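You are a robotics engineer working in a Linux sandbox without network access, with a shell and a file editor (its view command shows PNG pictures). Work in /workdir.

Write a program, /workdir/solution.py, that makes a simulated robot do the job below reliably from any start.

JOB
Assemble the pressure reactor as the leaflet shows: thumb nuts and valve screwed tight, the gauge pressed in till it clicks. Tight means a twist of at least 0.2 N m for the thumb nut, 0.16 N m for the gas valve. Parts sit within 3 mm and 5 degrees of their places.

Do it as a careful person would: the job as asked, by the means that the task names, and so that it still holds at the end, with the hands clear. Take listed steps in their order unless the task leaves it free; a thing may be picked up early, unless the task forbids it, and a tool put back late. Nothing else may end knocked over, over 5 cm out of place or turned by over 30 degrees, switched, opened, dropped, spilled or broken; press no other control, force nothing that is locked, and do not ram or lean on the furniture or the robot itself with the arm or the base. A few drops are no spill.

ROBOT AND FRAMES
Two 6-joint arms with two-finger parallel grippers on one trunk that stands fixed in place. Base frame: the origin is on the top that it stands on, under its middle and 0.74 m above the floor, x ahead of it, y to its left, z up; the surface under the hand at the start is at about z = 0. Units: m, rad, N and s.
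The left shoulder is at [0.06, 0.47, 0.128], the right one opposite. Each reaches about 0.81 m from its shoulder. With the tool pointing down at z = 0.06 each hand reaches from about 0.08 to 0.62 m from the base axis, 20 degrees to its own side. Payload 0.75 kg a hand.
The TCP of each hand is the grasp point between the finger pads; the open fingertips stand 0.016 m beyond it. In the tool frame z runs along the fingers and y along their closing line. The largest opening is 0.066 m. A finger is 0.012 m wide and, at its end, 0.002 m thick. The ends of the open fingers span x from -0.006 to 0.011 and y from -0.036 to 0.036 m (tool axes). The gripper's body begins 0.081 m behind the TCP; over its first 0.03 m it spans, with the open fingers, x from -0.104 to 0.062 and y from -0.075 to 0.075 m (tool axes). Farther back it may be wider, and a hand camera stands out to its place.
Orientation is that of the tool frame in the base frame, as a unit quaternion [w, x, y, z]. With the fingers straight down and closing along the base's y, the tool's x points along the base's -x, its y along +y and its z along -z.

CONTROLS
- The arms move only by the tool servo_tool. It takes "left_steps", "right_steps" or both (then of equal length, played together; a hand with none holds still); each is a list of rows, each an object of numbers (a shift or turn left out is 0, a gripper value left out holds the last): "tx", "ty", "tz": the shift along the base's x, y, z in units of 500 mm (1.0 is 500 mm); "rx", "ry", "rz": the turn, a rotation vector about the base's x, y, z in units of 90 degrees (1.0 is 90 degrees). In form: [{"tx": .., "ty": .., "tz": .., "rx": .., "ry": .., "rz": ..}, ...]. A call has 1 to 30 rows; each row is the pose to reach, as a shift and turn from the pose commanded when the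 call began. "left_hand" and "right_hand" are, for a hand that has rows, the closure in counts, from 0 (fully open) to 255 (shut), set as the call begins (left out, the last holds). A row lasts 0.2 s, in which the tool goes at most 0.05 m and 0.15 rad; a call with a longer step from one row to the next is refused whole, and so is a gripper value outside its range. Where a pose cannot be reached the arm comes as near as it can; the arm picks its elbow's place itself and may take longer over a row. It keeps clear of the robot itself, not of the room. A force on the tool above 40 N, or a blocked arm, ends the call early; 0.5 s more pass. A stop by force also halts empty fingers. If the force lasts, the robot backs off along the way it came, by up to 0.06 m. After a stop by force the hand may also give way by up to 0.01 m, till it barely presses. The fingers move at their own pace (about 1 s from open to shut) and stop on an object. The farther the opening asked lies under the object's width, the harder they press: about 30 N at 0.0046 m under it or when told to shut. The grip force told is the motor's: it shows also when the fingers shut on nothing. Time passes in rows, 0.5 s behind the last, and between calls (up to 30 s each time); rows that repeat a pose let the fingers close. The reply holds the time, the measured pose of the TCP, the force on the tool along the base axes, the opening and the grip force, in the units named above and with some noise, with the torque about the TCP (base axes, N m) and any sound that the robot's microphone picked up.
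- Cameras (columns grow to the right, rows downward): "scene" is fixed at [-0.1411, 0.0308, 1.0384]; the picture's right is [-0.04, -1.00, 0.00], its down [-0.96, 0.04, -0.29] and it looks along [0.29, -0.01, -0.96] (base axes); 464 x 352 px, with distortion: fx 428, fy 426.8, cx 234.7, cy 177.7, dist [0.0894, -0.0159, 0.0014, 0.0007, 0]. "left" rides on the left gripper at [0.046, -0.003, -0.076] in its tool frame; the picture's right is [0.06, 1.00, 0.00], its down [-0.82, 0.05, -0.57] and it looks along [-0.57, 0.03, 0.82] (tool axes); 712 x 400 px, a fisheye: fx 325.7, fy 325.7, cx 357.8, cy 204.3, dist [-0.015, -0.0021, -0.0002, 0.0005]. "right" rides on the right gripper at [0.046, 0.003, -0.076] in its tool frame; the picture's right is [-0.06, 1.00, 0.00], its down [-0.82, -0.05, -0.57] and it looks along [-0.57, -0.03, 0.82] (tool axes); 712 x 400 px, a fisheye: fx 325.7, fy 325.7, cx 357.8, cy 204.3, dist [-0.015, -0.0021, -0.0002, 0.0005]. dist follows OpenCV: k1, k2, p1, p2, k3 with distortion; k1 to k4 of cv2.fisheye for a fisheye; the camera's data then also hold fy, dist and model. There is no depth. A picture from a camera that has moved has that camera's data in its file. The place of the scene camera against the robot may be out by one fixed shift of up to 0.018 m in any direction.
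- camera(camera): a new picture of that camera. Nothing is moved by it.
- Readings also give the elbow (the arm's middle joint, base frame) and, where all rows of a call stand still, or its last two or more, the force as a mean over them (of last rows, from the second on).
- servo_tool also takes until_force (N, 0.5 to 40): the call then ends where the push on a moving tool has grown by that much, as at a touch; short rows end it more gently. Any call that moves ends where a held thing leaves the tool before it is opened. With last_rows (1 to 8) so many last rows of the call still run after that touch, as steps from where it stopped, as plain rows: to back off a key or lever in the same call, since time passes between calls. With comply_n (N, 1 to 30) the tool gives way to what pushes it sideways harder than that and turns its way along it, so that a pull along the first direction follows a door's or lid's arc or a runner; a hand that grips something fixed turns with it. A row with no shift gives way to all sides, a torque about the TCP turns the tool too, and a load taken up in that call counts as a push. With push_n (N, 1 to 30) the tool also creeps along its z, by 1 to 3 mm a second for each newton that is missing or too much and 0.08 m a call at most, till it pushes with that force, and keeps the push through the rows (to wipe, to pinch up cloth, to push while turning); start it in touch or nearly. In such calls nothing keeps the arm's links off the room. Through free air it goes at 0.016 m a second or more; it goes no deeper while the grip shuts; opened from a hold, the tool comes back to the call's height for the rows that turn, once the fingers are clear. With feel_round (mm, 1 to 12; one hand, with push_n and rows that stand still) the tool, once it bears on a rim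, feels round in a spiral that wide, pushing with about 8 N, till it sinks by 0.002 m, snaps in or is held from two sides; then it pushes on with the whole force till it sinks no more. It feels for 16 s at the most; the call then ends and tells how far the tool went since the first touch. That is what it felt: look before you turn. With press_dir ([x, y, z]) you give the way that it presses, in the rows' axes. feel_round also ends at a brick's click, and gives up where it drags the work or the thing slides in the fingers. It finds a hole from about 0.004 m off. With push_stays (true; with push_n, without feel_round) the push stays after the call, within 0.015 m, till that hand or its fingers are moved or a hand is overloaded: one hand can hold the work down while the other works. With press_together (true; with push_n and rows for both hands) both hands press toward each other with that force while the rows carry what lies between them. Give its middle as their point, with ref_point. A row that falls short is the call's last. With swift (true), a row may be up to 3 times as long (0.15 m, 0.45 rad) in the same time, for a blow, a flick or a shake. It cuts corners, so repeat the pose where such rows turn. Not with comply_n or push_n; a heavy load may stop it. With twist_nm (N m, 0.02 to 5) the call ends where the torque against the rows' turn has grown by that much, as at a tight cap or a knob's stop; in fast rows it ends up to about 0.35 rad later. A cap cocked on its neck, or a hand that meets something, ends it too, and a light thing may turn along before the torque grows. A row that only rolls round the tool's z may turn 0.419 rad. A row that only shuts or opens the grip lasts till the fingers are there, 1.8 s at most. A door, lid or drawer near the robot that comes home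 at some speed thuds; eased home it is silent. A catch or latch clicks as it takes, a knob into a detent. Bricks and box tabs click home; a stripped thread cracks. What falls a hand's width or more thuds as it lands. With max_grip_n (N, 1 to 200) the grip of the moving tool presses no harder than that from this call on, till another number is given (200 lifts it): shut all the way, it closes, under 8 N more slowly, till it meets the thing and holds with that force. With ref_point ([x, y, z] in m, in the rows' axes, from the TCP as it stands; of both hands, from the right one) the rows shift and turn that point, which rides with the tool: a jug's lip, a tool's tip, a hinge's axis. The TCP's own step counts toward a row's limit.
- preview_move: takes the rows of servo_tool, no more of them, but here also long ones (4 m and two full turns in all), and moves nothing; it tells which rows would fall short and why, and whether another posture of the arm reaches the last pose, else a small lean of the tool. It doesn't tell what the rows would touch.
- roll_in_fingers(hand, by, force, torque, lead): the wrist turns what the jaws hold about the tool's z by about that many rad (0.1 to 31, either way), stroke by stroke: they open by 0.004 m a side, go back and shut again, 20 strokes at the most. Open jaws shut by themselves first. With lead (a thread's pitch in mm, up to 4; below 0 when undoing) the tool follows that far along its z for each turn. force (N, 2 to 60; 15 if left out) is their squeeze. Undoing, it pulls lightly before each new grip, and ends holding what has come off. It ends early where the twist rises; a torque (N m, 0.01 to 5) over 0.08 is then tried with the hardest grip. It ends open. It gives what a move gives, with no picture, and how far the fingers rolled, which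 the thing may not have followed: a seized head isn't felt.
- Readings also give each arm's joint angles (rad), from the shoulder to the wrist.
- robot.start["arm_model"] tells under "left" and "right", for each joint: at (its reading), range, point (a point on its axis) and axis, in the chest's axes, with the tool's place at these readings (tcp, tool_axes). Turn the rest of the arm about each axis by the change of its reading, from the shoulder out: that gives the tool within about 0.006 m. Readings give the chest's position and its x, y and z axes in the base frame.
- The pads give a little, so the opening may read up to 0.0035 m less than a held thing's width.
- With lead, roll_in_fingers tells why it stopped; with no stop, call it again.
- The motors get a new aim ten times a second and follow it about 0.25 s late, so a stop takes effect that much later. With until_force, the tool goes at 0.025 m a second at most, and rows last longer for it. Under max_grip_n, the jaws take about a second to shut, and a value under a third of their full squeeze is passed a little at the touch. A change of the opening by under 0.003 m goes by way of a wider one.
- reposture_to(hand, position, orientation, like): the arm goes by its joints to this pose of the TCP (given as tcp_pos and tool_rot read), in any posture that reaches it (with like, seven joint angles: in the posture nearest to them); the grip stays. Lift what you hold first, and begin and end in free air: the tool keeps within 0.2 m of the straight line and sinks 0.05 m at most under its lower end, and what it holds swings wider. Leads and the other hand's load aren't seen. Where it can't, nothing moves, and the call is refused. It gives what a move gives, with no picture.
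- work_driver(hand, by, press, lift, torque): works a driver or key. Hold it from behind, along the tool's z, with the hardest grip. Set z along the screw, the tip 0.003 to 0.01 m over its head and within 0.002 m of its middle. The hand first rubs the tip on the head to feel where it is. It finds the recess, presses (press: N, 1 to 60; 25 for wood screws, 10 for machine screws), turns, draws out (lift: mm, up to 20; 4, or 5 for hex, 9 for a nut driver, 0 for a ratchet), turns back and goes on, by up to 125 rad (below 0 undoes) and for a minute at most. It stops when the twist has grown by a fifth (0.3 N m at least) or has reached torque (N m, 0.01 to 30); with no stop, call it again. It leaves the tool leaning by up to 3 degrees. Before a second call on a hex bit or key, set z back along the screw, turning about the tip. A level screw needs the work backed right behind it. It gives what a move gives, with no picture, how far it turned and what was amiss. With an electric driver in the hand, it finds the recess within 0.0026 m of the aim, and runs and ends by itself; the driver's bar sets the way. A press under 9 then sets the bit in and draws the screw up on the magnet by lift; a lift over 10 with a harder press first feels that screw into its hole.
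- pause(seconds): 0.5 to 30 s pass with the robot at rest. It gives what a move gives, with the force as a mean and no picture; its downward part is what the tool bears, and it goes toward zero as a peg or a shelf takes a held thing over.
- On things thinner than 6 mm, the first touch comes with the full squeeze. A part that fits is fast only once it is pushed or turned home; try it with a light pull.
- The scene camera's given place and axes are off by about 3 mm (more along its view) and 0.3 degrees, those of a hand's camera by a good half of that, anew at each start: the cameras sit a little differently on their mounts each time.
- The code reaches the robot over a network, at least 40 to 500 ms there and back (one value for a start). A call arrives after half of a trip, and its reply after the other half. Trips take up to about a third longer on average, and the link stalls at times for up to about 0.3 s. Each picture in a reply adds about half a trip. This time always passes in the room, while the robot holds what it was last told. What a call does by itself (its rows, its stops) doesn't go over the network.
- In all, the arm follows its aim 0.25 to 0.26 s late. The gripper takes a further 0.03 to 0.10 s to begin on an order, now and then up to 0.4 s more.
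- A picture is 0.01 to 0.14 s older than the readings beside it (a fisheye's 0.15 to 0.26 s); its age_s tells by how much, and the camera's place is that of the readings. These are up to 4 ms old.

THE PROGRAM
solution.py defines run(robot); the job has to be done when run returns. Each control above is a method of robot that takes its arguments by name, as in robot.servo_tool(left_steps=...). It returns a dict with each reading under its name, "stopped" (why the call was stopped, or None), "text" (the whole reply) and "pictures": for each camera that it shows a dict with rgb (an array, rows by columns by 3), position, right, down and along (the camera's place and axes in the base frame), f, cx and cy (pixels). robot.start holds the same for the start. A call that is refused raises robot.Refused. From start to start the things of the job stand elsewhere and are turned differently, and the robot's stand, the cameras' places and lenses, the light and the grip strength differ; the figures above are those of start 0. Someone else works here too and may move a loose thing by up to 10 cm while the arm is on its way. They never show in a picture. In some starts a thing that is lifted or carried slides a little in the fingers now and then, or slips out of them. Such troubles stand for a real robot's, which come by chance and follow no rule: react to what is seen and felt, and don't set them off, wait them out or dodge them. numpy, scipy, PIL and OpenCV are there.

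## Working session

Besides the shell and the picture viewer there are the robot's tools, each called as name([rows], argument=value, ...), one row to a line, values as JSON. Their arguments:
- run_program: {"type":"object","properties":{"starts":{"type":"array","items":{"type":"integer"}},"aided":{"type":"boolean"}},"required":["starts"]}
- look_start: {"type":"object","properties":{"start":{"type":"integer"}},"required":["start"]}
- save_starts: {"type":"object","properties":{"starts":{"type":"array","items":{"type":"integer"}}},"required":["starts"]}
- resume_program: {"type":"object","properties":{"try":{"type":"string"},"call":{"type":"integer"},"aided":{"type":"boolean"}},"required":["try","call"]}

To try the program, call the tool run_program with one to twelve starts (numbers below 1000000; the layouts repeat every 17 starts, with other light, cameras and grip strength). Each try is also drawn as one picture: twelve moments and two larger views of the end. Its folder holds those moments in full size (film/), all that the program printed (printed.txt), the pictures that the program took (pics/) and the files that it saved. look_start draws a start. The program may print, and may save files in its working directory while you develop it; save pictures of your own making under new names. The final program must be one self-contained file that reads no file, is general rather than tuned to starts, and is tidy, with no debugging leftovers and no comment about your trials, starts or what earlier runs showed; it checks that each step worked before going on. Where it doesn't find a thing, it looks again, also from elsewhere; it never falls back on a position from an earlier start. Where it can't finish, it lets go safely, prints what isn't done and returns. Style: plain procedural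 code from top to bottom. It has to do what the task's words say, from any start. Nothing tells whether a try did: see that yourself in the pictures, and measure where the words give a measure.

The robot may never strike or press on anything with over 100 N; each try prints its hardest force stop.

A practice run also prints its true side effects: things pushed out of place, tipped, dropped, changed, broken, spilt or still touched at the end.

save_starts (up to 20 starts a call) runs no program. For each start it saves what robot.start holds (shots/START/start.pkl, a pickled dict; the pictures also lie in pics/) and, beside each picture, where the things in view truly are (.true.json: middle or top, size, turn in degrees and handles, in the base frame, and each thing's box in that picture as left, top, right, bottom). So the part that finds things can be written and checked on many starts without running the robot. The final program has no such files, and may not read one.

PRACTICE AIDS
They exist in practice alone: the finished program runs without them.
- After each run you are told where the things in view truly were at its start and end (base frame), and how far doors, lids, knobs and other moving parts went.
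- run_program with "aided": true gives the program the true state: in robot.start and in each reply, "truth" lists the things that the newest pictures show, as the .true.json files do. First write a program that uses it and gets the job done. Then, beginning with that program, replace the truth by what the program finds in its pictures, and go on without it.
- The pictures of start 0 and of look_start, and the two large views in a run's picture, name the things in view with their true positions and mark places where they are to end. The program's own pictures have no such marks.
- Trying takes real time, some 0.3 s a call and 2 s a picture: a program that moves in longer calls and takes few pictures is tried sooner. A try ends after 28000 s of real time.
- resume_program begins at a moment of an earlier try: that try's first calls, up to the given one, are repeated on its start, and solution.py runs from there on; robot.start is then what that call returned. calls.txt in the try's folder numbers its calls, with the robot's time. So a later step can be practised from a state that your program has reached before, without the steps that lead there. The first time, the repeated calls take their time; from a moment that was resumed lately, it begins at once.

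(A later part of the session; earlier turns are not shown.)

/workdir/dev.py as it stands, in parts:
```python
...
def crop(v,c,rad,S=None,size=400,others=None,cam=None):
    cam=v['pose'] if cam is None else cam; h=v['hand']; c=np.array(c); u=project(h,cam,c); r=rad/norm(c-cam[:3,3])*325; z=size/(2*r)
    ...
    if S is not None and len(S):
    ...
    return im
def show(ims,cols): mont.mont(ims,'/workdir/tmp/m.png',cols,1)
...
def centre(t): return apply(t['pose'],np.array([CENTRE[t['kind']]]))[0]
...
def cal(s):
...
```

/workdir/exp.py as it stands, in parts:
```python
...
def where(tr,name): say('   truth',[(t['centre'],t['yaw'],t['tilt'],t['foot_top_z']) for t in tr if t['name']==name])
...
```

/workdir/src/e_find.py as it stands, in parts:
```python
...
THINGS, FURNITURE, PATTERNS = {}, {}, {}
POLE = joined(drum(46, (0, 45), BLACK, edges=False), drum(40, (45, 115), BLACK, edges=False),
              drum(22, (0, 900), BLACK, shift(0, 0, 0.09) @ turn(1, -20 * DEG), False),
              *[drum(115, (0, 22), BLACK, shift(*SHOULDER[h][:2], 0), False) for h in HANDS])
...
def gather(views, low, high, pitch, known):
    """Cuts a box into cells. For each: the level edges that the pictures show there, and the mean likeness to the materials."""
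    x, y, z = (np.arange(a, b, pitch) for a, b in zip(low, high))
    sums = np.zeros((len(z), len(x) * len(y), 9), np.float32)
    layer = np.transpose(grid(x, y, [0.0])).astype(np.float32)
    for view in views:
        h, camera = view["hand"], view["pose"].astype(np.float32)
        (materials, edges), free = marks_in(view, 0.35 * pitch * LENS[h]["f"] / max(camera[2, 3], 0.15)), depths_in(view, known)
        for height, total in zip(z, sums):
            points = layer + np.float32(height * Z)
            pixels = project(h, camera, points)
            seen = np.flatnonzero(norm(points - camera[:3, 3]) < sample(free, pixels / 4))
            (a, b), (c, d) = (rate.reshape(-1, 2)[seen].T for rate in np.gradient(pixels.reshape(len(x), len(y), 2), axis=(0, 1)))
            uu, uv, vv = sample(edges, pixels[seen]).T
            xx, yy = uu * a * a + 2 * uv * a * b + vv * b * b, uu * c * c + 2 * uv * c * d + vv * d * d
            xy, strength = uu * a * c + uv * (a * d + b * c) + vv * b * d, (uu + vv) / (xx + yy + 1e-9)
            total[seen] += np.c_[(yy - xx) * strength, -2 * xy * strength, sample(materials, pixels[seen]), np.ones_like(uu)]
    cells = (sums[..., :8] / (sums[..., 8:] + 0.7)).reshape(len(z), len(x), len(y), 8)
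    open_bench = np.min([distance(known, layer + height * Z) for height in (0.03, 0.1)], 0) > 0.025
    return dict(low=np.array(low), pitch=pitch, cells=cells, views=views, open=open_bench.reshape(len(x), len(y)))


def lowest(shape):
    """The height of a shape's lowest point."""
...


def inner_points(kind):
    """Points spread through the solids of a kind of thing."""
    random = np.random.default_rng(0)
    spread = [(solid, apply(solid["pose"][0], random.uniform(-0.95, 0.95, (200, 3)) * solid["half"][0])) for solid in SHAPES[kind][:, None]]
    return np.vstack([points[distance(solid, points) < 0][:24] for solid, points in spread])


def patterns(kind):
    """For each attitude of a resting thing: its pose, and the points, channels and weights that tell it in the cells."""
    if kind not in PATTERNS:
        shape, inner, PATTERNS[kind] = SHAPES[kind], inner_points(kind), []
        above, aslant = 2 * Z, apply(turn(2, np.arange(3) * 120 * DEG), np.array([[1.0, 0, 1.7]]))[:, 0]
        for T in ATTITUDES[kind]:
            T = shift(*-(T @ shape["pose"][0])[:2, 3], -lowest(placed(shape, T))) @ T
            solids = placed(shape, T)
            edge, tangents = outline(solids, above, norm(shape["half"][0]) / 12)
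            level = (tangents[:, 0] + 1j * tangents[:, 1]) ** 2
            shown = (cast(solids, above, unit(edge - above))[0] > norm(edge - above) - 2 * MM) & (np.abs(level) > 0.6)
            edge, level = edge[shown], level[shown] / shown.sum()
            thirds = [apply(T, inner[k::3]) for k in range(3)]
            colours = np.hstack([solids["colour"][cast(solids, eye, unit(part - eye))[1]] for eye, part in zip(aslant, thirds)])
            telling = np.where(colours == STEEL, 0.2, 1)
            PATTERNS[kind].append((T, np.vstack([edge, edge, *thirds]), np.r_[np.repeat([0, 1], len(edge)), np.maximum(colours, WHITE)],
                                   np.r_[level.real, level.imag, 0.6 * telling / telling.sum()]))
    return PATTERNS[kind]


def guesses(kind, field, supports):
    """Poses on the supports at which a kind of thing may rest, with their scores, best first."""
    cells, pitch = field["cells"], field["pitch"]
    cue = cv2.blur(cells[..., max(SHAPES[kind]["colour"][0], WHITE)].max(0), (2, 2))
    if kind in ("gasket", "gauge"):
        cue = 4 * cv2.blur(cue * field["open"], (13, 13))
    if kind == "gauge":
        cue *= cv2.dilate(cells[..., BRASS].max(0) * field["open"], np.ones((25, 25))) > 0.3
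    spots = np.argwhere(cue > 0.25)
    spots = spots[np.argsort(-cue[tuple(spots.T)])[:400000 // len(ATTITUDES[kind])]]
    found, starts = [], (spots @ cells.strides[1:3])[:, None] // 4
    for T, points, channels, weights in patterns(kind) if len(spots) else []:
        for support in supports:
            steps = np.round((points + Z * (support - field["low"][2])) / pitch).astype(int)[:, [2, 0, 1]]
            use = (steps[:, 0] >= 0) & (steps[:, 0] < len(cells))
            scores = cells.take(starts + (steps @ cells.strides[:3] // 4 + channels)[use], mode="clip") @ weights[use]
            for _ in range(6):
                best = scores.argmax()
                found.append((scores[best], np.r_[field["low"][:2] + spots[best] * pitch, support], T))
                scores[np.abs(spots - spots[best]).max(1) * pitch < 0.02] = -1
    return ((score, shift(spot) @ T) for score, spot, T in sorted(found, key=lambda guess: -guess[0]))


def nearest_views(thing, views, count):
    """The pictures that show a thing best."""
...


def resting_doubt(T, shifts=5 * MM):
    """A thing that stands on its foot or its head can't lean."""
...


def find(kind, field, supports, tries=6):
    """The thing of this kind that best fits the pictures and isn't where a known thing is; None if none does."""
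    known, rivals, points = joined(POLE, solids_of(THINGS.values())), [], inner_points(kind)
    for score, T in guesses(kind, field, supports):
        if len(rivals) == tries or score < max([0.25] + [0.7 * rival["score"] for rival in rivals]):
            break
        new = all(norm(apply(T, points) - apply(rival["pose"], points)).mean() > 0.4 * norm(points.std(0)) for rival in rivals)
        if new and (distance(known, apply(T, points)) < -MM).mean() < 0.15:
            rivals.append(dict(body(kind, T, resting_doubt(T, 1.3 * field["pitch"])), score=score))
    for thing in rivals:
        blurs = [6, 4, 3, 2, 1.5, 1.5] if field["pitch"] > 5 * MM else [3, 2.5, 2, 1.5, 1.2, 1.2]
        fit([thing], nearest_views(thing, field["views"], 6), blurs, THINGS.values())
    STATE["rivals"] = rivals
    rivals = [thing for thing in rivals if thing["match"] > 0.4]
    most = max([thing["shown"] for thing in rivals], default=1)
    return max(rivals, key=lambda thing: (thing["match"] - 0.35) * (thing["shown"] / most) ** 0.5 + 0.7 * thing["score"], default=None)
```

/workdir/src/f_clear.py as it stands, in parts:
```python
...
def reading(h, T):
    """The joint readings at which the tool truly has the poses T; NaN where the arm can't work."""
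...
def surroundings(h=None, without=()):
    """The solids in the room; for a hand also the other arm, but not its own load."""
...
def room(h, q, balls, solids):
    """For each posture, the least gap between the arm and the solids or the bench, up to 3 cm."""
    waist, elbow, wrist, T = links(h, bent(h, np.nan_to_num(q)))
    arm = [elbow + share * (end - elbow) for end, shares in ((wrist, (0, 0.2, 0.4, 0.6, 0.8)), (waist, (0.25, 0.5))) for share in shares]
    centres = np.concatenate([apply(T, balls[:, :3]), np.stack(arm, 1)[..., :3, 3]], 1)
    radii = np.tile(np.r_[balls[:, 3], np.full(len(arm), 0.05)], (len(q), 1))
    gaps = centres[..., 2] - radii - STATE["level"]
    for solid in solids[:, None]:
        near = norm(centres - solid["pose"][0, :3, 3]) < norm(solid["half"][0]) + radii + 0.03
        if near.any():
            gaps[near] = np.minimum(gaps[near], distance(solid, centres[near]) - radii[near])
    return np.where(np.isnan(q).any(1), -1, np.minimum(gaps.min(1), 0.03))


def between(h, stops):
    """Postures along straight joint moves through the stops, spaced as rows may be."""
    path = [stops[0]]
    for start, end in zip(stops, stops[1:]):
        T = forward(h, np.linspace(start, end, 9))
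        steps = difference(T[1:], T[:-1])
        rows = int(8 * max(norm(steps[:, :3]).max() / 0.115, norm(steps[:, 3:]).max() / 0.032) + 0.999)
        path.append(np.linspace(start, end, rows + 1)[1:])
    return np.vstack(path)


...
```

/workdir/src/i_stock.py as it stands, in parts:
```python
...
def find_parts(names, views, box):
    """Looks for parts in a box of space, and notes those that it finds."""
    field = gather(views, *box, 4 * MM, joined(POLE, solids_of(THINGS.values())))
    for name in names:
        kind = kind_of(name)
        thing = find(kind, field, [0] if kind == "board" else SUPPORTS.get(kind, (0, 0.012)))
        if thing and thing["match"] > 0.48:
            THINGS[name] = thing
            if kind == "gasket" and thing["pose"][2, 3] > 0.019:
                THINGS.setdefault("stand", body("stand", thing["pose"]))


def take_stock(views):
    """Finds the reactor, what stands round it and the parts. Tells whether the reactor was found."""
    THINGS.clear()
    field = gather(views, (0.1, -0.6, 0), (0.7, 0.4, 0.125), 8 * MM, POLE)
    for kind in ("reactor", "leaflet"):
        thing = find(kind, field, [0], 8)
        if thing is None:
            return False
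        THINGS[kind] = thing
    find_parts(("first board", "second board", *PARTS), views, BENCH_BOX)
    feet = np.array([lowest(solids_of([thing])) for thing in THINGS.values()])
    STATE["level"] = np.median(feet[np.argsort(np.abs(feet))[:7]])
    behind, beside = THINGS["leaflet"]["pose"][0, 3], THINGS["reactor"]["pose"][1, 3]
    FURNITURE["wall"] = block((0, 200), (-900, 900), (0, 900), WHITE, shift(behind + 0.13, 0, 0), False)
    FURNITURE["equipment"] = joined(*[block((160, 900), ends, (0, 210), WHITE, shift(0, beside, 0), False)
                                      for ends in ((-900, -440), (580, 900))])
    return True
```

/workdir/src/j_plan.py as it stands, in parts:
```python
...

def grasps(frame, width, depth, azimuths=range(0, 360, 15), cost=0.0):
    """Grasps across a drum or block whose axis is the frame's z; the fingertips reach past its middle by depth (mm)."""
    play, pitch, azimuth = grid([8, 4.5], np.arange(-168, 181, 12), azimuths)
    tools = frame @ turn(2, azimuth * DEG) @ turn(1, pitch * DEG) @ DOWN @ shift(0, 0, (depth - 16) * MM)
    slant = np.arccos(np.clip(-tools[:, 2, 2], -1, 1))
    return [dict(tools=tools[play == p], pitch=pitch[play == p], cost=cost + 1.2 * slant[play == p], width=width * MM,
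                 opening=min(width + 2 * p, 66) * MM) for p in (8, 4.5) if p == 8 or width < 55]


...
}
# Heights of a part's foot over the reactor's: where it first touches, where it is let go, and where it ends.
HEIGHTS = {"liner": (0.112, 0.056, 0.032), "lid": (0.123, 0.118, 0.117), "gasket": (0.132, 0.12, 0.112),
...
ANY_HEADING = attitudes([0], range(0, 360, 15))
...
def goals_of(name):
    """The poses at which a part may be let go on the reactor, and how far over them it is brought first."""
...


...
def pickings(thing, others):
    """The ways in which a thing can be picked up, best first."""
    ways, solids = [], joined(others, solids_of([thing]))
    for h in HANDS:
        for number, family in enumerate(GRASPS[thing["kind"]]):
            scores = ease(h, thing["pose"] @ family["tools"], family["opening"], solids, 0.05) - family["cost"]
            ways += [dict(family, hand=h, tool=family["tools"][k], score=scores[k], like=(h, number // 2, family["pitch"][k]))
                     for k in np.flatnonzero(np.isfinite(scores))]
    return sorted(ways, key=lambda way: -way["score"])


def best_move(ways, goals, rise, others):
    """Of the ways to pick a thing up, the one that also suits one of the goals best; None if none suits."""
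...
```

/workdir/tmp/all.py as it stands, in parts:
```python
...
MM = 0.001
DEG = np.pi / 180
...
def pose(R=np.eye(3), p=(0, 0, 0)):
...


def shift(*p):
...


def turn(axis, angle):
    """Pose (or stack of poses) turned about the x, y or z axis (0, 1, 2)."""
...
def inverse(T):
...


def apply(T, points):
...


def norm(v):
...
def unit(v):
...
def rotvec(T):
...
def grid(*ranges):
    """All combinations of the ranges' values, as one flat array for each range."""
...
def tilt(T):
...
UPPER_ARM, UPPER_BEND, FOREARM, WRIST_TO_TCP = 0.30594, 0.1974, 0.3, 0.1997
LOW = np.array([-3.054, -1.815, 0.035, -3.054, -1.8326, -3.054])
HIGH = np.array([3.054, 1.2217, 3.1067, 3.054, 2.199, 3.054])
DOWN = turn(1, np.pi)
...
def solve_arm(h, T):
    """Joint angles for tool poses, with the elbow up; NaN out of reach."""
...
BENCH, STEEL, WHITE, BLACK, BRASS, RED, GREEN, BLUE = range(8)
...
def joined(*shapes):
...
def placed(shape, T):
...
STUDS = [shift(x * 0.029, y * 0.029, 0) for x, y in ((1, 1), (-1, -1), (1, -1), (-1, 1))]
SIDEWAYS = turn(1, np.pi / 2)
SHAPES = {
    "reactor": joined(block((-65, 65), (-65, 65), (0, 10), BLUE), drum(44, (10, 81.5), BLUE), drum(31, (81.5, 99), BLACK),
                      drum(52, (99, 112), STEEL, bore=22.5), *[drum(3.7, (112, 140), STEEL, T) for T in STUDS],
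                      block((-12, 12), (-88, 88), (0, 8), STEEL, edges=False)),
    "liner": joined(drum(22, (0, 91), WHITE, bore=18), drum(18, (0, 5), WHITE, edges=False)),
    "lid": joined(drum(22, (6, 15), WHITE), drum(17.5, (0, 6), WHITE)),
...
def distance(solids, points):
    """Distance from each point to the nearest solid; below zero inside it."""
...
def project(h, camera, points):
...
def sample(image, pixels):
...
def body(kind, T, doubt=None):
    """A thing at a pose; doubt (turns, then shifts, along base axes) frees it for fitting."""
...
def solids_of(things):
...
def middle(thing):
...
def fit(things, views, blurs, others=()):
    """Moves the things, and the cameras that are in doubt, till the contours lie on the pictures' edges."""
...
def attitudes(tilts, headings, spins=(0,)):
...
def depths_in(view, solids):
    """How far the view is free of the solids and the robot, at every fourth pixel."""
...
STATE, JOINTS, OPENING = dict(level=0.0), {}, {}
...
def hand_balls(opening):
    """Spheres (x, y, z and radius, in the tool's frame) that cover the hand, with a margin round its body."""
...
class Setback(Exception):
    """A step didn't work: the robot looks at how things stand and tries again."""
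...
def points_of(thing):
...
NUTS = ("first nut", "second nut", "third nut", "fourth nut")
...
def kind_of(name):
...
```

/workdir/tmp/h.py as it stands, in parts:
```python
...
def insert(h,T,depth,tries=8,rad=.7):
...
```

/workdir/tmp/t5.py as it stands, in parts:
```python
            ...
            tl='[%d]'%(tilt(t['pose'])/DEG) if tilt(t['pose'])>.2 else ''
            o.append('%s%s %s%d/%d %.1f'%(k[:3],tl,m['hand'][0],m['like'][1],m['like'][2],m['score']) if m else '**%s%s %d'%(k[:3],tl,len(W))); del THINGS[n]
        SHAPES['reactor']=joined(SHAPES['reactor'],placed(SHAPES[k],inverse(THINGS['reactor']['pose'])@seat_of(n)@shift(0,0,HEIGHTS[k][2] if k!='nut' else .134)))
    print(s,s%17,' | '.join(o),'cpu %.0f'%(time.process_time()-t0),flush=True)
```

View /workdir/tmp/m.png

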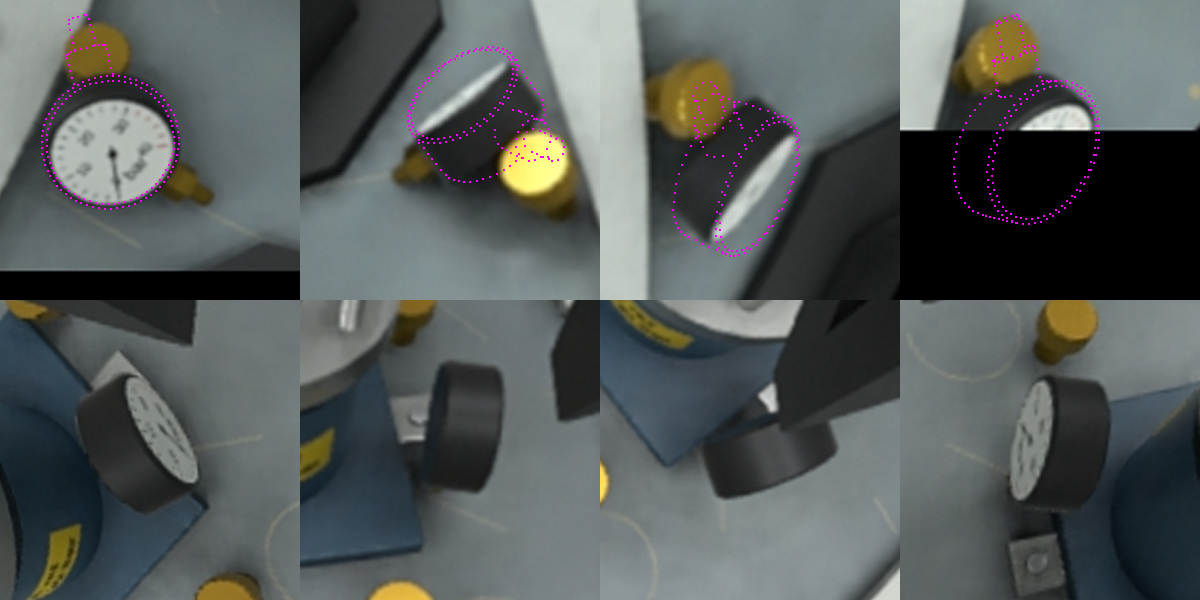

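```bash
cd /workdir && export OMP_NUM_THREADS=1; python3 - <<'E'
s=open('src/e_find.py').read()
s=s.replace('''    open_bench = np.min([distance(known, layer + height * Z) for height in (0.03, 0.1)], 0) > 0.025
''','''    dark = known[known["colour"] == BLACK]
    open_bench = np.min([distance(dark, layer + height * Z) for height in (0.03, 0.09)], 0) > 0.025
''')
s=s.replace('''        cue *= cv2.dilate(cells[..., BRASS].max(0) * field["open"], np.ones((25, 25))) > 0.3
''','''        cue *= 0.3 + cv2.dilate(cells[..., BRASS].max(0) * field["open"], np.ones((25, 25)))
''')
old=s[s.index("def find(kind"):]
new='''def find(kind, field, supports):
    """The thing of this kind that best fits the pictures and isn't where a known thing is; None if none does."""
    known, points = joined(POLE, solids_of(THINGS.values())), inner_points(kind)
    blurs = [6, 4, 3, 2, 1.5, 1.5] if field["pitch"] > 5 * MM else [3, 2.5, 2, 1.5, 1.2, 1.2]
    tried, rivals = [], []
    for score, T in guesses(kind, field, supports):
        enough = any(rival["match"] > 0.56 and (len(tried) >= 6 or score < 0.7 * rival["score"]) for rival in rivals)
        if enough or len(tried) == 20 or score < 0.25:
            break
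        new = all(norm(apply(T, points) - other).mean() > 0.4 * norm(points.std(0)) for other in tried)
        if new and (distance(known, apply(T, points)) < -MM).mean() < 0.15:
            tried.append(apply(T, points))
            thing = dict(body(kind, T, resting_doubt(T, 1.3 * field["pitch"])), score=score)
            fit([thing], nearest_views(thing, field["views"], 6), blurs, THINGS.values())
            if thing["match"] > 0.48 and (distance(known, apply(thing["pose"], points)) < -2 * MM).mean() < 0.15:
                rivals.append(thing)
    most = max([thing["shown"] for thing in rivals], default=1)
    return max(rivals, key=lambda thing: (thing["match"] - 0.35) * (thing["shown"] / most) ** 0.5 + 0.7 * thing["score"], default=None)
'''
s=s.replace(old,new)
open('src/e_find.py','w').write(s)
s=open('src/i_stock.py').read()
s=s.replace('if thing and thing["match"] > 0.48:','if thing:').replace("find(kind, field, [0], 8)","find(kind, field, [0])")
open('src/i_stock.py','w').write(s)
E
cat > tmp/t3.py <<'E'
import sys; sys.path.insert(0,'/workdir')
from dev import *
ims=[]
for s,n in ((108,'second nut'),(110,'third nut'),(114,'gauge'),(117,'gauge')):
    V=cal(s); a,b,STATE['level']=pickle.load(open('/workdir/tmp/w_%d.pkl'%s,'rb')); THINGS.update(a); t=THINGS[n]; print(s,t['pose'],lowest(solids_of([t])))
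    ims+=[crop(v,centre(t),.08,solids_of(THINGS.values()),300) for v in nearest_views(t,V,2)]
show(ims,4)
E
python3 tmp/t4.py 119 104 112 > tmp/o1.txt 2>&1 & python3 tmp/t3.py; python3 tmp/t4.py 118 116; wait; cat tmp/o1.txt
```

```text
108 [[-1.   -0.03 -0.02  0.18]
 [-0.03  1.    0.01 -0.14]
 [ 0.02  0.01 -1.    0.03]
 [ 0.    0.    0.    1.  ]] 0.00083812263001225
110 [[ 0.26  0.18  0.95  0.25]
 [-0.16  0.98 -0.15 -0.12]
 [-0.95 -0.11  0.28  0.01]
 [ 0.    0.    0.    1.  ]] -0.0004365655786386577
114 [[-0.38 -0.54  0.75  0.27]
 [-0.01  0.81  0.58  0.11]
 [-0.93  0.21 -0.31  0.03]
 [ 0.    0.    0.    1.  ]] -0.0003210492827845114
117 [[-0.02 -0.11 -0.99  0.31]
 [ 0.06 -0.99  0.11  0.08]
 [-1.   -0.06  0.02  0.01]
 [ 0.    0.    0.    1.  ]] 0.0015933456087451991
118 lev 0.9 hea 1/0 0.70 | gas 1/1 0.82 | lin 2/0 0.79 | lid 2/1 0.67 | nut 2/0 0.87 | nut 1/0 0.85 | nut 1/0 0.79 | nut 1/0 0.67 | val 2/0 0.70 | gau 1/-2 0.76 cpu 48
116 lev -1.2 hea 3/0 0.63 | gas 3/1 0.63 | lin 4/0 0.75 | lid 4/0 0.74 | nut 2/0 0.88 | nut 3/0 0.85 | nut 5/0 0.89 | nut 3/0 0.73 | val 4/1 0.70 | gau 6/1 0.66 cpu 55
119 lev 0.0 hea 4/0 0.65 | gas 4/2 0.78 | lin 4/0 0.78 | lid 3/0 0.76 | nut 1/0 0.82 | nut 3/1 0.78 | nut 1/0 0.64 | nut 4/1 0.71 | val 2/0 0.71 | gau 2/0 0.75 cpu 53
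104 lev -0.0 hea 2/0 0.68 | gas 2/3 0.80 | lin 2/1 0.82 | lid 2/1 0.75 | nut 0/1 0.88 | nut 1/0 0.91 | nut 0/1 0.77 | nut 1/1 0.87 | val 3/0 0.75 | gau 1/1 0.72 cpu 51
112 lev -0.8 hea 3/0 0.61 | gas 3/2 0.68 | lin 1/0 0.71 | lid 6/0 0.70 | nut 2/0 0.85 | nut 4/0 0.80 | nut 2/1 0.69 | nut 1/1 0.67 | val 1/0 0.67 | gau 4/1 0.73 cpu 35
```

View /workdir/tmp/m.png

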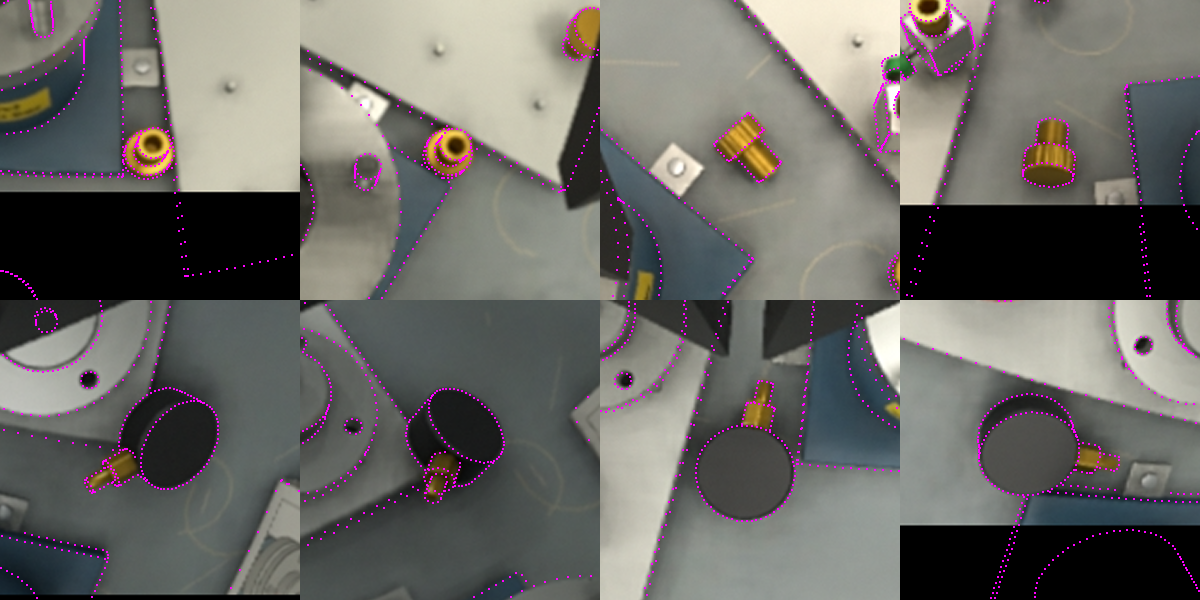

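```bash
cd /workdir && ls tmp/*.png *.png 2>/dev/null | head -30; cat > tmp/t3.py <<'E'
import sys; sys.path.insert(0,'/workdir')
from dev import *
best=[]
for s in (118,113,114,102,104,108):
    V=cal(s); a,b,STATE['level']=pickle.load(open('/workdir/tmp/w_%d.pkl'%s,'rb')); THINGS.update(a); T=THINGS['leaflet']['pose']@turn(1,27*DEG)
    u,v=np.meshgrid(np.linspace(.22,-.22,900),np.linspace(.3,0,610)); P=apply(T,np.stack([0*u,u,v],-1).reshape(-1,3))
    acc=np.zeros((len(P),3)); w=np.zeros(len(P))
    for view in V:
        px=project(view['hand'],view['pose'],P); e=view['pose'][:3,3]; free=depths_in(view,POLE); d=norm(P-e); ok=(d<sample(free,px/4))*np.abs(unit(P-e)@T[:3,0])/d
        m=ok>w; acc[m]=sample(view['rgb'],px[m]); w=np.maximum(w,ok)
    best.append((np.median(w),acc.reshape(610,900,3)[:,:,::-1].astype(np.uint8)))
best.sort(key=lambda b:-b[0]); show([b[1] for b in best[:2]],1)
E
python3 tmp/t3.py
```

```text
tmp/m.png
tmp/m111.png
tmp/m112.png
tmp/m116.png
tmp/sc0.png
tmp/sc1.png
tmp/sc2.png
tmp/sc3.png
tmp/sc4.png
```

View /workdir/tmp/m.png

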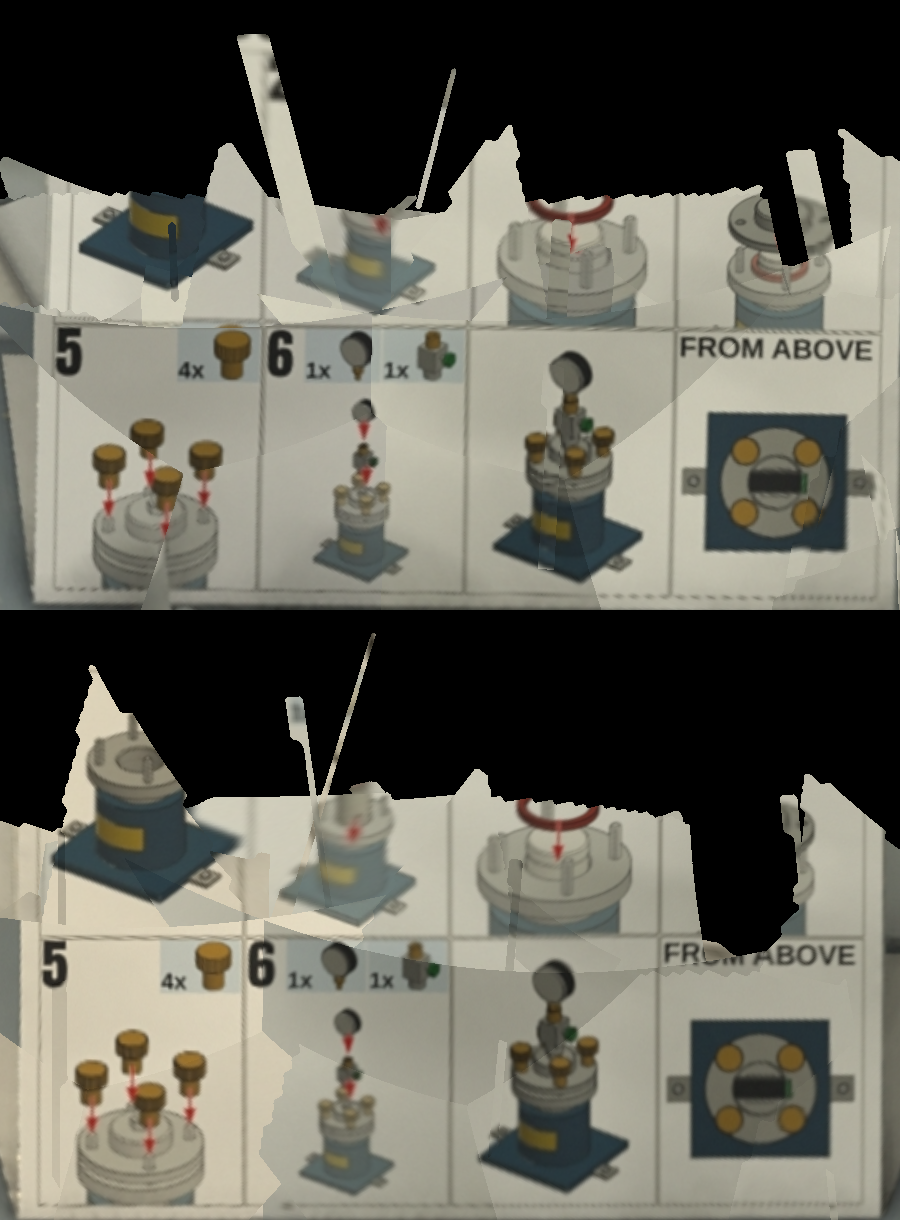

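```bash
cd /workdir && python3 - <<'E'
s=open('src/j_plan.py').read()
old=s[s.index("def grasps("):s.index("# Heights of")]
new='''def grasps(kind, frame, width, depth, cost=0.0, azimuths=range(0, 360, 15)):
    """Grasps across a feature whose axis is the frame's z, with the fingertips by depth past its middle (all in mm).
    They come in two families: one with the fingers well open, and a dearer one for cramped places."""
    pitch, azimuth = grid(np.arange(-168, 181, 12), azimuths)
    families, fingers = [], hand_balls(width * MM)
    for play, reach, extra in ((8, depth, 0), (4.5, 0.6 * depth, 0.3)):
        tools = frame @ turn(2, azimuth * DEG) @ turn(1, pitch * DEG) @ DOWN @ shift(0, 0, (reach - 16) * MM)
        fits = (distance(SHAPES[kind], apply(tools, fingers[:, :3])) - fingers[:, 3]).min(1) > -1.2 * MM
        families.append(dict(tools=tools[fits], pitch=pitch[fits], cost=cost + extra + 1.2 * tilt(tools[fits] @ DOWN),
                             width=width * MM, opening=min(width + 2 * play, 66) * MM))
    return families


GRASPS = {
    "liner": grasps("liner", shift(0, 0, 0.077), 44, 11), "lid": grasps("lid", shift(0, 0, 0.011), 44, 4),
    "gasket": grasps("gasket", shift(0, 0, 0.003), 58, 6), "head": grasps("head", shift(0, 0, 0.0175), 52, 5),
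    "nut": grasps("nut", shift(0, 0, 0.025), 25.2, 7) + grasps("nut", shift(0, 0, 0.009), 16, 5, 0.5),
    "valve": grasps("valve", shift(0, 0, 0.033), 25.2, 8, 0, (0, 180)) + grasps("valve", shift(0, 0, 0.052), 18, 5, 0.3),
    "gauge": grasps("gauge", shift(0, 0, 0.05), 21.6, 8, 0, (90, 270)) + grasps("gauge", shift(0, 0, 0.05) @ SIDEWAYS, 49.6, 6, 0.3),
}
'''
s=s.replace(old,new).replace("like=(h, number // 2, family","like=(h, number, family")
s+='''

RESTING = dict(nut=attitudes([0, 90], [0]), liner=attitudes([0, 90], [0]), valve=attitudes([0, 90], [0], [90]),
               gauge=np.vstack([attitudes([90], [0], [0, 180]), attitudes([65], [0], [90, 270])]))


def free_spots(thing, others):
    """Places on the bench that are well clear of everything else, those near the middle first."""
    spots = np.transpose(grid(np.arange(0.08, 0.44, 0.02), np.arange(-0.34, 0.35, 0.02), [STATE["level"]]))
    gaps = np.min([distance(others, spots + height * Z) for height in (0.006, 0.05, 0.11)], 0) - thing_radius(thing)
    merit = np.where(gaps > 0.012, 4 * np.minimum(gaps, 0.07) - norm(spots - [0.2, 0, 0]), -np.inf)
    chosen = []
    while len(chosen) < 6 and np.isfinite(merit.max()):
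        chosen.append(spots[merit.argmax()])
        merit[norm(spots - chosen[-1]) < 0.07] = -np.inf
    return chosen


def thing_radius(thing):
    return 0.8 * norm(points_of(thing) - middle(thing)).max()


def relay(name, ways, others):
    """A move to a place on the bench from which the part can go on to the reactor; None if there is none."""
    thing, best = THINGS[name], None
    shape = SHAPES[thing["kind"]]
    for spot in free_spots(thing, others):
        for T in RESTING.get(thing["kind"], [np.eye(4)]):
            rest = shift(*-(T @ shape["pose"][0])[:2, 3], -lowest(placed(shape, T))) @ T
            goals = shift(spot) @ ANY_HEADING @ rest
            for _ in range(3):
                move = best_move(ways, goals, 0.04, others)
                if move is None:
                    break
                onward = best_move(pickings(body(thing["kind"], move["goal"]), others), *goals_of(name), others)
                move["score"] = min(move["score"], 2.5) + (onward["score"] if onward else -5)
                best = move if best is None or move["score"] > best["score"] else best
                if onward:
                    break
                goals = goals[norm(rotvec(goals @ inverse(move["goal"]))) > 50 * DEG]
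        if best and best["score"] > 4:
            break
    return best
'''
open('src/j_plan.py','w').write(s)
s=open('tmp/t5.py').read()
s=s.replace("; del THINGS[n]\n","""
            if not m or m['score']<1.9:
                t1=time.process_time(); r=relay(n,W,others); o.append('RELAY %s%d/%d %.1f to %s tilt %d cpu %.0f'%(r['hand'][0],r['like'][1],r['like'][2],r['score'],(r['goal'][:3,3]*1e3).round(),tilt(r['goal'])/DEG,time.process_time()-t1) if r else 'NORELAY')
            del THINGS[n]
""")
open('tmp/t5.py','w').write(s)
E
export OMP_NUM_THREADS=1; python3 tmp/t5.py 119 108 110 111 > tmp/o1.txt 2>&1 & python3 tmp/t5.py 114 117 118 104; wait; cat tmp/o1.txt
```

```text
114 12 lin l0/-12 3.7 | lid l0/0 3.7 | gas l0/0 3.1 | hea l0/0 3.4 | nut r0/-12 3.7 | nut r0/0 4.0 | nut r0/0 4.0 | nut r0/24 3.1 | val r0/12 3.7 | **gau[108] 60 | RELAY l2/180 2.8 to [448. 227.  12.] tilt 90 cpu 13 cpu 21
117 15 lin l0/24 3.3 | lid l0/12 3.2 | gas l0/12 2.7 | hea l0/-12 3.0 | nut r0/-24 3.5 | nut r0/0 4.0 | nut r0/-12 3.7 | nut[88] r0/-72 2.2 | val r0/12 3.7 | **gau[88] 12 | RELAY l3/-144 -3.9 to [235.  95.  14.] tilt 90 cpu 30 cpu 38
118 16 lin l0/-12 3.7 | lid l0/12 2.8 | gas l0/0 3.1 | hea l0/0 3.4 | nut r0/-12 3.7 | nut l0/-12 3.7 | nut r0/0 4.0 | nut r0/-12 3.6 | val r2/-12 3.1 | gau[87] r2/36 1.7 | RELAY r2/0 3.0 to [57. 35. 12.] tilt 90 cpu 9 cpu 16
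104 2 lin l0/0 4.0 | lid l0/0 3.6 | gas l0/0 3.1 | hea l0/0 3.4 | nut l0/12 3.7 | nut l0/12 3.7 | nut r0/-24 3.2 | nut l0/12 3.7 | val r0/-24 2.9 | gau l2/-72 3.0 cpu 6
119 0 lin l0/-24 3.0 | lid l0/36 2.3 | gas l0/-12 2.7 | hea l0/-12 3.0 | nut r0/0 4.0 | nut r0/0 4.0 | nut r0/0 3.7 | nut l0/24 3.5 | val r0/0 3.8 | gau[64] r0/-36 2.6 cpu 7
108 6 lin l0/-24 3.0 | lid r0/-12 2.9 | gas l0/-12 2.7 | hea l0/-12 3.0 | nut r0/0 4.0 | **nut[178] 53 | NORELAY | nut r0/0 4.0 | nut r0/0 3.9 | val r2/12 2.9 | gau r0/-12 3.7 cpu 10
110 8 lin l0/-12 3.6 | lid l0/12 3.0 | gas l0/12 2.7 | hea l0/12 3.0 | nut l0/-12 3.7 | nut r0/0 4.0 | nut[73] r1/-48 1.9 | RELAY r1/-60 4.5 to [140.   0.  -0.] tilt 0 cpu 1 | nut r0/-12 3.7 | val r0/12 3.7 | gau r0/-24 3.5 cpu 10
111 9 lin l0/-12 3.6 | lid l0/12 2.9 | gas l0/12 2.7 | hea l0/-12 3.0 | nut r0/-12 3.7 | nut r0/0 4.0 | nut r0/0 3.9 | nut[88] r1/60 1.8 | RELAY r0/-84 3.9 to [82.  2. 12.] tilt 90 cpu 11 | val[89] r2/-48 2.3 | gau r0/24 3.4 cpu 19
```

```bash
cd /workdir && cat > src/j_plan.py <<'E'


# ---------------------------------------------------------------- choosing grasps

GRASP = np.dtype([("hand", "U5"), ("tool", float, (4, 4)), ("width", float), ("opening", float), ("cost", float)])


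def grasps(kind, frame, width, depth, cost=0.0, azimuths=range(0, 360, 15)):
    """Grasps across a feature whose axis is the frame's z, with the fingertips by depth past its middle (in mm).
    Each comes with the fingers well open, and at a higher cost narrow and shallow for cramped places."""
    pitch, azimuth = grid(np.arange(-168, 181, 12), azimuths)
    found, fingers = [], hand_balls(width * MM)
    for play, reach, extra in ((8, depth, 0), (4.5, 0.6 * depth, 0.3)):
        tools = frame @ turn(2, azimuth * DEG) @ turn(1, pitch * DEG) @ DOWN @ shift(0, 0, (reach - 16) * MM)
        tools = tools[(distance(SHAPES[kind], apply(tools, fingers[:, :3])) - fingers[:, 3]).min(1) > -1.2 * MM]
        found += [(h, T, width * MM, min(width + 2 * play, 66) * MM, cost + extra + 1.2 * slant)
                  for h in HANDS for T, slant in zip(tools, tilt(tools @ DOWN))]
    return np.array(found, GRASP)


GRASPS = {
    "liner": grasps("liner", shift(0, 0, 0.077), 44, 11), "lid": grasps("lid", shift(0, 0, 0.011), 44, 4),
    "gasket": grasps("gasket", shift(0, 0, 0.003), 58, 6), "head": grasps("head", shift(0, 0, 0.0175), 52, 5),
    "nut": np.r_[grasps("nut", shift(0, 0, 0.025), 25.2, 7), grasps("nut", shift(0, 0, 0.009), 16, 5, 0.5)],
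    "valve": np.r_[grasps("valve", shift(0, 0, 0.033), 25.2, 8, 0, (0, 180)), grasps("valve", shift(0, 0, 0.052), 18, 5, 0.3)],
    "gauge": np.r_[grasps("gauge", shift(0, 0, 0.05), 21.6, 8, 0, (90, 270)),
                   grasps("gauge", shift(0, 0, 0.05) @ SIDEWAYS, 49.6, 6, 0.3)],
}
# Heights of a part's foot over the reactor's: where it first touches, where it is let go, and where it ends.
HEIGHTS = {"liner": (0.112, 0.056, 0.032), "lid": (0.123, 0.118, 0.117), "gasket": (0.132, 0.12, 0.112),
           "head": (0.14, 0.118, 0.118), "nut": (0.14, 0.134, 0.1265), "valve": (0.16, 0.154, 0.149),
           "gauge": (0.209, 0.196, 0.196)}
ANY_HEADING = attitudes([0], range(0, 360, 15))
HEADINGS = dict(head=attitudes([0], range(0, 360, 90)), gauge=attitudes([0], [180]))
RESTING = dict(nut=attitudes([0, 90, 180], [0]), liner=attitudes([0, 90], [0]), valve=attitudes([0, 90], [0], [90]),
               lid=attitudes([0, 180], [0]), gauge=np.vstack([attitudes([90], [0], [0, 180]), attitudes([65], [0], [90, 270])]))


def seat_of(name):
    """The foot of the upright line on which a part belongs."""
    return THINGS["reactor"]["pose"] @ (STUDS[NUTS.index(name)] if name in NUTS else np.eye(4))


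def goals_of(name):
    """The poses at which a part may be let go on the reactor, and how far over them it is brought first."""
    touch, release, _ = HEIGHTS[kind_of(name)]
    return seat_of(name) @ shift(release * Z) @ HEADINGS.get(name, ANY_HEADING), max(touch, 0.13) + 0.03 - release


def reserve(q):
    """How far postures are from the joints' limits and from stretched ones: 1 is ample, 0 or less too near."""
    limits = np.minimum(q - LOW, HIGH - q).min(-1) - 0.15
    least = np.min([limits / 0.3, (q[..., 2] - UPPER_BEND - 17 * DEG) / (15 * DEG), (q[..., 4] - 0.35) / 0.25], 0)
    return np.minimum(np.nan_to_num(least), 1)


def ease(poses, options, solids, rise, play=None):
    """For each pose of a part and each grasp: the room and reach for coming to it and rising from it, up to 2, or -inf."""
    tools, scores = poses[:, None] @ options["tool"], np.full((len(poses), len(options)), -np.inf)
    openings = options["opening"] if play is None else options["width"] + play
    for h, opening in set(zip(options["hand"], openings)):
        where = np.nonzero((options["hand"] == h) & (openings == opening) & (reserve(solve_arm(h, tools)) > 0))
        T = tools[where]
        q = reading(h, np.array([T, T @ shift(0, 0, -0.02), T @ shift(0, 0, -0.045), shift(rise * Z) @ T]))
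        reach = reserve(q).min(0)
        gap = np.where(reach > 0, 0.008, 0)
        for postures in q[:3]:
            able = gap > 1.5 * MM
            gap[able] = np.minimum(gap[able], room(h, postures[able], hand_balls(opening), solids))
        scores[where] = np.where(gap > 1.5 * MM, gap / 0.008 + reach, -np.inf)
    return scores


def placings(name, options, others):
    """For each grasp, how well it serves to put a part on the reactor."""
    goals, rise = goals_of(name)
    if name in HEADINGS:
        return ease(goals, options, others, rise, 9 * MM).max(0)
    traits = np.c_[options["hand"] == "left", options["width"], options["tool"][:, 2]].round(4) + 0.0
    _, first, alike = np.unique(traits, axis=0, return_index=True, return_inverse=True)
    return ease(goals, options[first], others, rise, 9 * MM).max(0)[alike]


def free_spots(thing, others):
    """Places on the bench that are well clear of everything else, those near the middle first."""
    spots = np.transpose(grid(np.arange(0.08, 0.44, 0.02), np.arange(-0.34, 0.35, 0.02), [STATE["level"]]))
    size = 0.8 * norm(points_of(thing) - middle(thing)).max()
    gaps = np.min([distance(others, spots + height * Z) for height in (0.006, 0.05, 0.11)], 0) - size
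    merit, chosen = np.where(gaps > 0.012, 4 * np.minimum(gaps, 0.07) - norm(spots - [0.2, 0, 0]), -np.inf), []
    while len(chosen) < 7 and np.isfinite(merit.max()):
        chosen.append(spots[merit.argmax()])
        merit[norm(spots - chosen[-1]) < 0.07] = -np.inf
    return np.reshape(chosen, (-1, 3))


def shortlist(rest, goals, options, scores):
    """For each place on the bench, the four grasps that promise most by their scores and the arms' reach alone."""
    balls, promise = hand_balls(options["width"].min() + 9 * MM), np.full((len(goals), len(options)), -np.inf)
    above = (apply(rest @ options["tool"], balls[:, :3])[..., 2] - balls[:, 3]).min(1) > 1.5 * MM
    for h in HANDS:
        able = above & np.isfinite(scores) & (options["hand"] == h)
        reach = reserve(solve_arm(h, shift(0, 0, 0.03) @ goals[:, None] @ options["tool"][able]))
        promise[:, able] = np.where(reach > 0, reach + scores[able], -np.inf)
    best = np.argsort(-promise, 1)[:, :4]
    return best, promise.max(1)


def relay(thing, options, picks, places, others):
    """The grasp and the place on the bench by which a part gets nearest to being put on the reactor, and their score."""
    kind, spots, ideas = thing["kind"], free_spots(thing, others), []
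    for T in RESTING.get(kind, [np.eye(4)]):
        rest = resting(kind, T)
        goals = (pose(p=spots)[:, None] @ ANY_HEADING @ rest).reshape(-1, 4, 4)
        (first, there), (second, onward) = (shortlist(rest, goals, options, scores) for scores in (picks, places - options["cost"]))
        order = np.argsort(-np.minimum(there, 2) - np.maximum(onward, -3))
        ideas += [(goals[k], first[k], second[k]) for k in order[:160:4] if np.isfinite(there[k])]
    best = (-np.inf, None, None)
    for goal, first, second in ideas:
        there = np.minimum(picks[first] + ease(goal[None], options[first], others, 0.04)[0], 2.5)
        onward = (places - options["cost"])[second] + ease(goal[None], options[second], others, 0.05)[0]
        score = min(there.max(), onward.max()) if np.isfinite(onward.max()) else there.max() - 9 + (goal[2, 2] > thing["pose"][2, 2] + 0.3)
        if score > best[0]:
            best = (score, options[first[there.argmax()]], goal)
    return best


def plan(name):
    """A grasp for a part, and a place on the bench if it has to be put down and taken anew on its way."""
    thing = THINGS[name]
    options, others = GRASPS[thing["kind"]], surroundings(without=[thing])
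    picks = ease(thing["pose"][None], options, surroundings(), 0.05)[0]
    places = placings(name, options, others)
    direct = picks + places - options["cost"] - thing.get("failures", 0) * np.random.default_rng().random(len(options))
    score, grasp, goal = (-np.inf, None, None) if direct.max() > 1.2 else relay(thing, options, picks - options["cost"] / 3, places, others)
    if score - 0.7 > direct.max():
        return grasp, goal
    if not np.isfinite(direct.max()):
        raise Setback(f"the {name} can't be grasped where it is")
    return options[direct.argmax()], None
E
python3 - <<'E'
s=open('/workdir/src/e_find.py').read()
s=s.replace('''def inner_points(kind):''','''def resting(kind, T):
    """The pose at which a thing in an attitude rests on the origin."""
    return shift(*-(T @ SHAPES[kind]["pose"][0])[:2, 3], -lowest(placed(SHAPES[kind], T))) @ T


def inner_points(kind):''')
s=s.replace('''            T = shift(*-(T @ shape["pose"][0])[:2, 3], -lowest(placed(shape, T))) @ T
''','''            T = resting(kind, T)
''')
open('/workdir/src/e_find.py','w').write(s)
s=open('/workdir/src/f_clear.py').read()
old=s[s.index("    gaps = centres[..., 2]"):s.index("def between")]
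new='''    gaps, squares = centres[..., 2] - radii - STATE["level"], norm(centres) ** 2
    for solid in solids[:, None]:
        p = solid["pose"][0, :3, 3]
        near = squares - 2 * (centres.reshape(-1, 3) @ p).reshape(gaps.shape) + p @ p < (norm(solid["half"][0]) + radii + 0.03) ** 2
        if near.any():
            gaps[near] = np.minimum(gaps[near], distance(solid, centres[near]) - radii[near])
    return np.where(np.isnan(q).any(1), -1, np.minimum(gaps.min(1), 0.03))


'''
s=s.replace(old,new)
open('/workdir/src/f_clear.py','w').write(s)
E
cat > tmp/t5.py <<'E'
import sys; sys.path.insert(0,'/workdir')
from dev import *
BARE=SHAPES['reactor']
for s in map(int,sys.argv[1:]):
    V=cal(s); a,b,STATE['level']=pickle.load(open('/workdir/tmp/w_%d.pkl'%s,'rb')); THINGS.update(a); FURNITURE.update(b); SHAPES['reactor']=BARE; t0=time.process_time(); o=[]
    for n in ('liner','lid','gasket','head',*NUTS,'valve','gauge'):
        t=THINGS.get(n); k=kind_of(n)
        if t is not None:
            for it in range(4):
                tl='[%d]'%(tilt(t['pose'])/DEG) if tilt(t['pose'])>.2 else ''; t1=time.process_time()
                try: g,goal=plan(n)
                except Setback as e: o.append('**'+str(e)); break
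                o.append('%s%s %s%d/%d'%(k[:3],tl,g['hand'][0],g['width']*1e3,tilt(g['tool']@DOWN)/DEG)+('' if goal is None else ' RELAY %s lean %d %d cpu %.0f'%((goal[:2,3]*1e3).round(),tilt(t['pose']@g['tool']@DOWN)/DEG,tilt(goal@g['tool']@DOWN)/DEG,time.process_time()-t1)))
                if goal is None: break
                t['pose']=goal
            del THINGS[n]
        SHAPES['reactor']=joined(SHAPES['reactor'],placed(SHAPES[k],inverse(THINGS['reactor']['pose'])@seat_of(n)@shift(0,0,HEIGHTS[k][2] if k!='nut' else .134)))
    print(s,s%17,' | '.join(o),'cpu %.0f'%(time.process_time()-t0),flush=True)
E
export OMP_NUM_THREADS=1; python3 tmp/t5.py 119 108 110 111 102 > tmp/o1.txt 2>&1 & python3 tmp/t5.py 114 117 118 104 116; wait; cat tmp/o1.txt
```

```text
114 12 lin l44/11 | lid l44/0 | gas l58/0 | hea l52/0 | nut r25/11 | nut r25/0 | nut r25/0 | nut r25/24 | val r25/11 | gau[108] l49/89 RELAY [395. 145.] lean 22 0 cpu 3 | gau[90] l49/58 cpu 12
117 15 lin l44/24 | lid l44/11 | gas l58/11 | hea l52/11 | nut r25/24 | nut r25/0 | nut r25/11 | nut[88] r25/72 | val r25/11 | gau[88] l49/78 RELAY [250. -60.] lean 11 11 cpu 3 | gau[90] r49/65 RELAY [239. -83.] lean 35 56 cpu 7 | gau[65] l21/35 cpu 20
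118 16 lin l44/11 | lid l44/11 | gas l58/0 | hea l52/0 | nut r25/11 | nut l25/11 | nut r25/0 | nut r25/11 | val r18/11 | gau[87] r49/54 cpu 9
104 2 lin l44/0 | lid l44/0 | gas l58/0 | hea l52/0 | nut l25/11 | nut l25/11 | nut r25/24 | nut l25/11 | val r25/24 | gau l49/34 cpu 9
116 14 lin l44/24 | lid l44/11 | gas l58/11 | hea l52/11 | nut r25/0 | nut r25/0 | nut r25/0 | nut r25/0 | val r25/11 | gau[125] r21/84 cpu 9
119 0 lin l44/24 | lid l44/35 | gas l58/11 | hea l52/11 | nut r25/0 | nut r25/0 | nut r25/0 | nut l25/24 | val r25/0 | gau[64] r21/36 cpu 10
108 6 lin l44/24 | lid r44/11 | gas l58/11 | hea l52/11 | nut r25/0 | nut[178] r16/156 RELAY [180.  40.] lean 23 24 cpu 3 | nut[180] l16/131 RELAY [180.  40.] lean 48 48 cpu 3 | nut[180] l16/131 RELAY [180.  40.] lean 48 48 cpu 3 | nut[180] l16/131 RELAY [180.  40.] lean 48 48 cpu 3 | nut r25/0 | nut r25/0 | val r18/11 | gau r21/11 cpu 19
110 8 lin l44/11 | lid l44/11 | gas l58/11 | hea l52/11 | nut l25/11 | nut r25/0 | nut[73] r25/48 | nut r25/11 | val r25/11 | gau r21/24 cpu 9
111 9 lin l44/11 | lid l44/11 | gas l58/11 | hea l52/11 | nut r25/11 | nut r25/0 | nut r25/0 | nut[88] r25/59 | val[89] r18/48 | gau r21/24 cpu 9
102 0 lin l44/24 | lid l44/35 | gas l58/11 | hea l52/11 | nut r25/0 | nut l25/24 | nut r25/0 | nut r25/0 | val r25/0 | gau[62] r21/48 RELAY [ 77. -19.] lean 42 16 cpu 4 | gau[65] l21/36 cpu 13
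```

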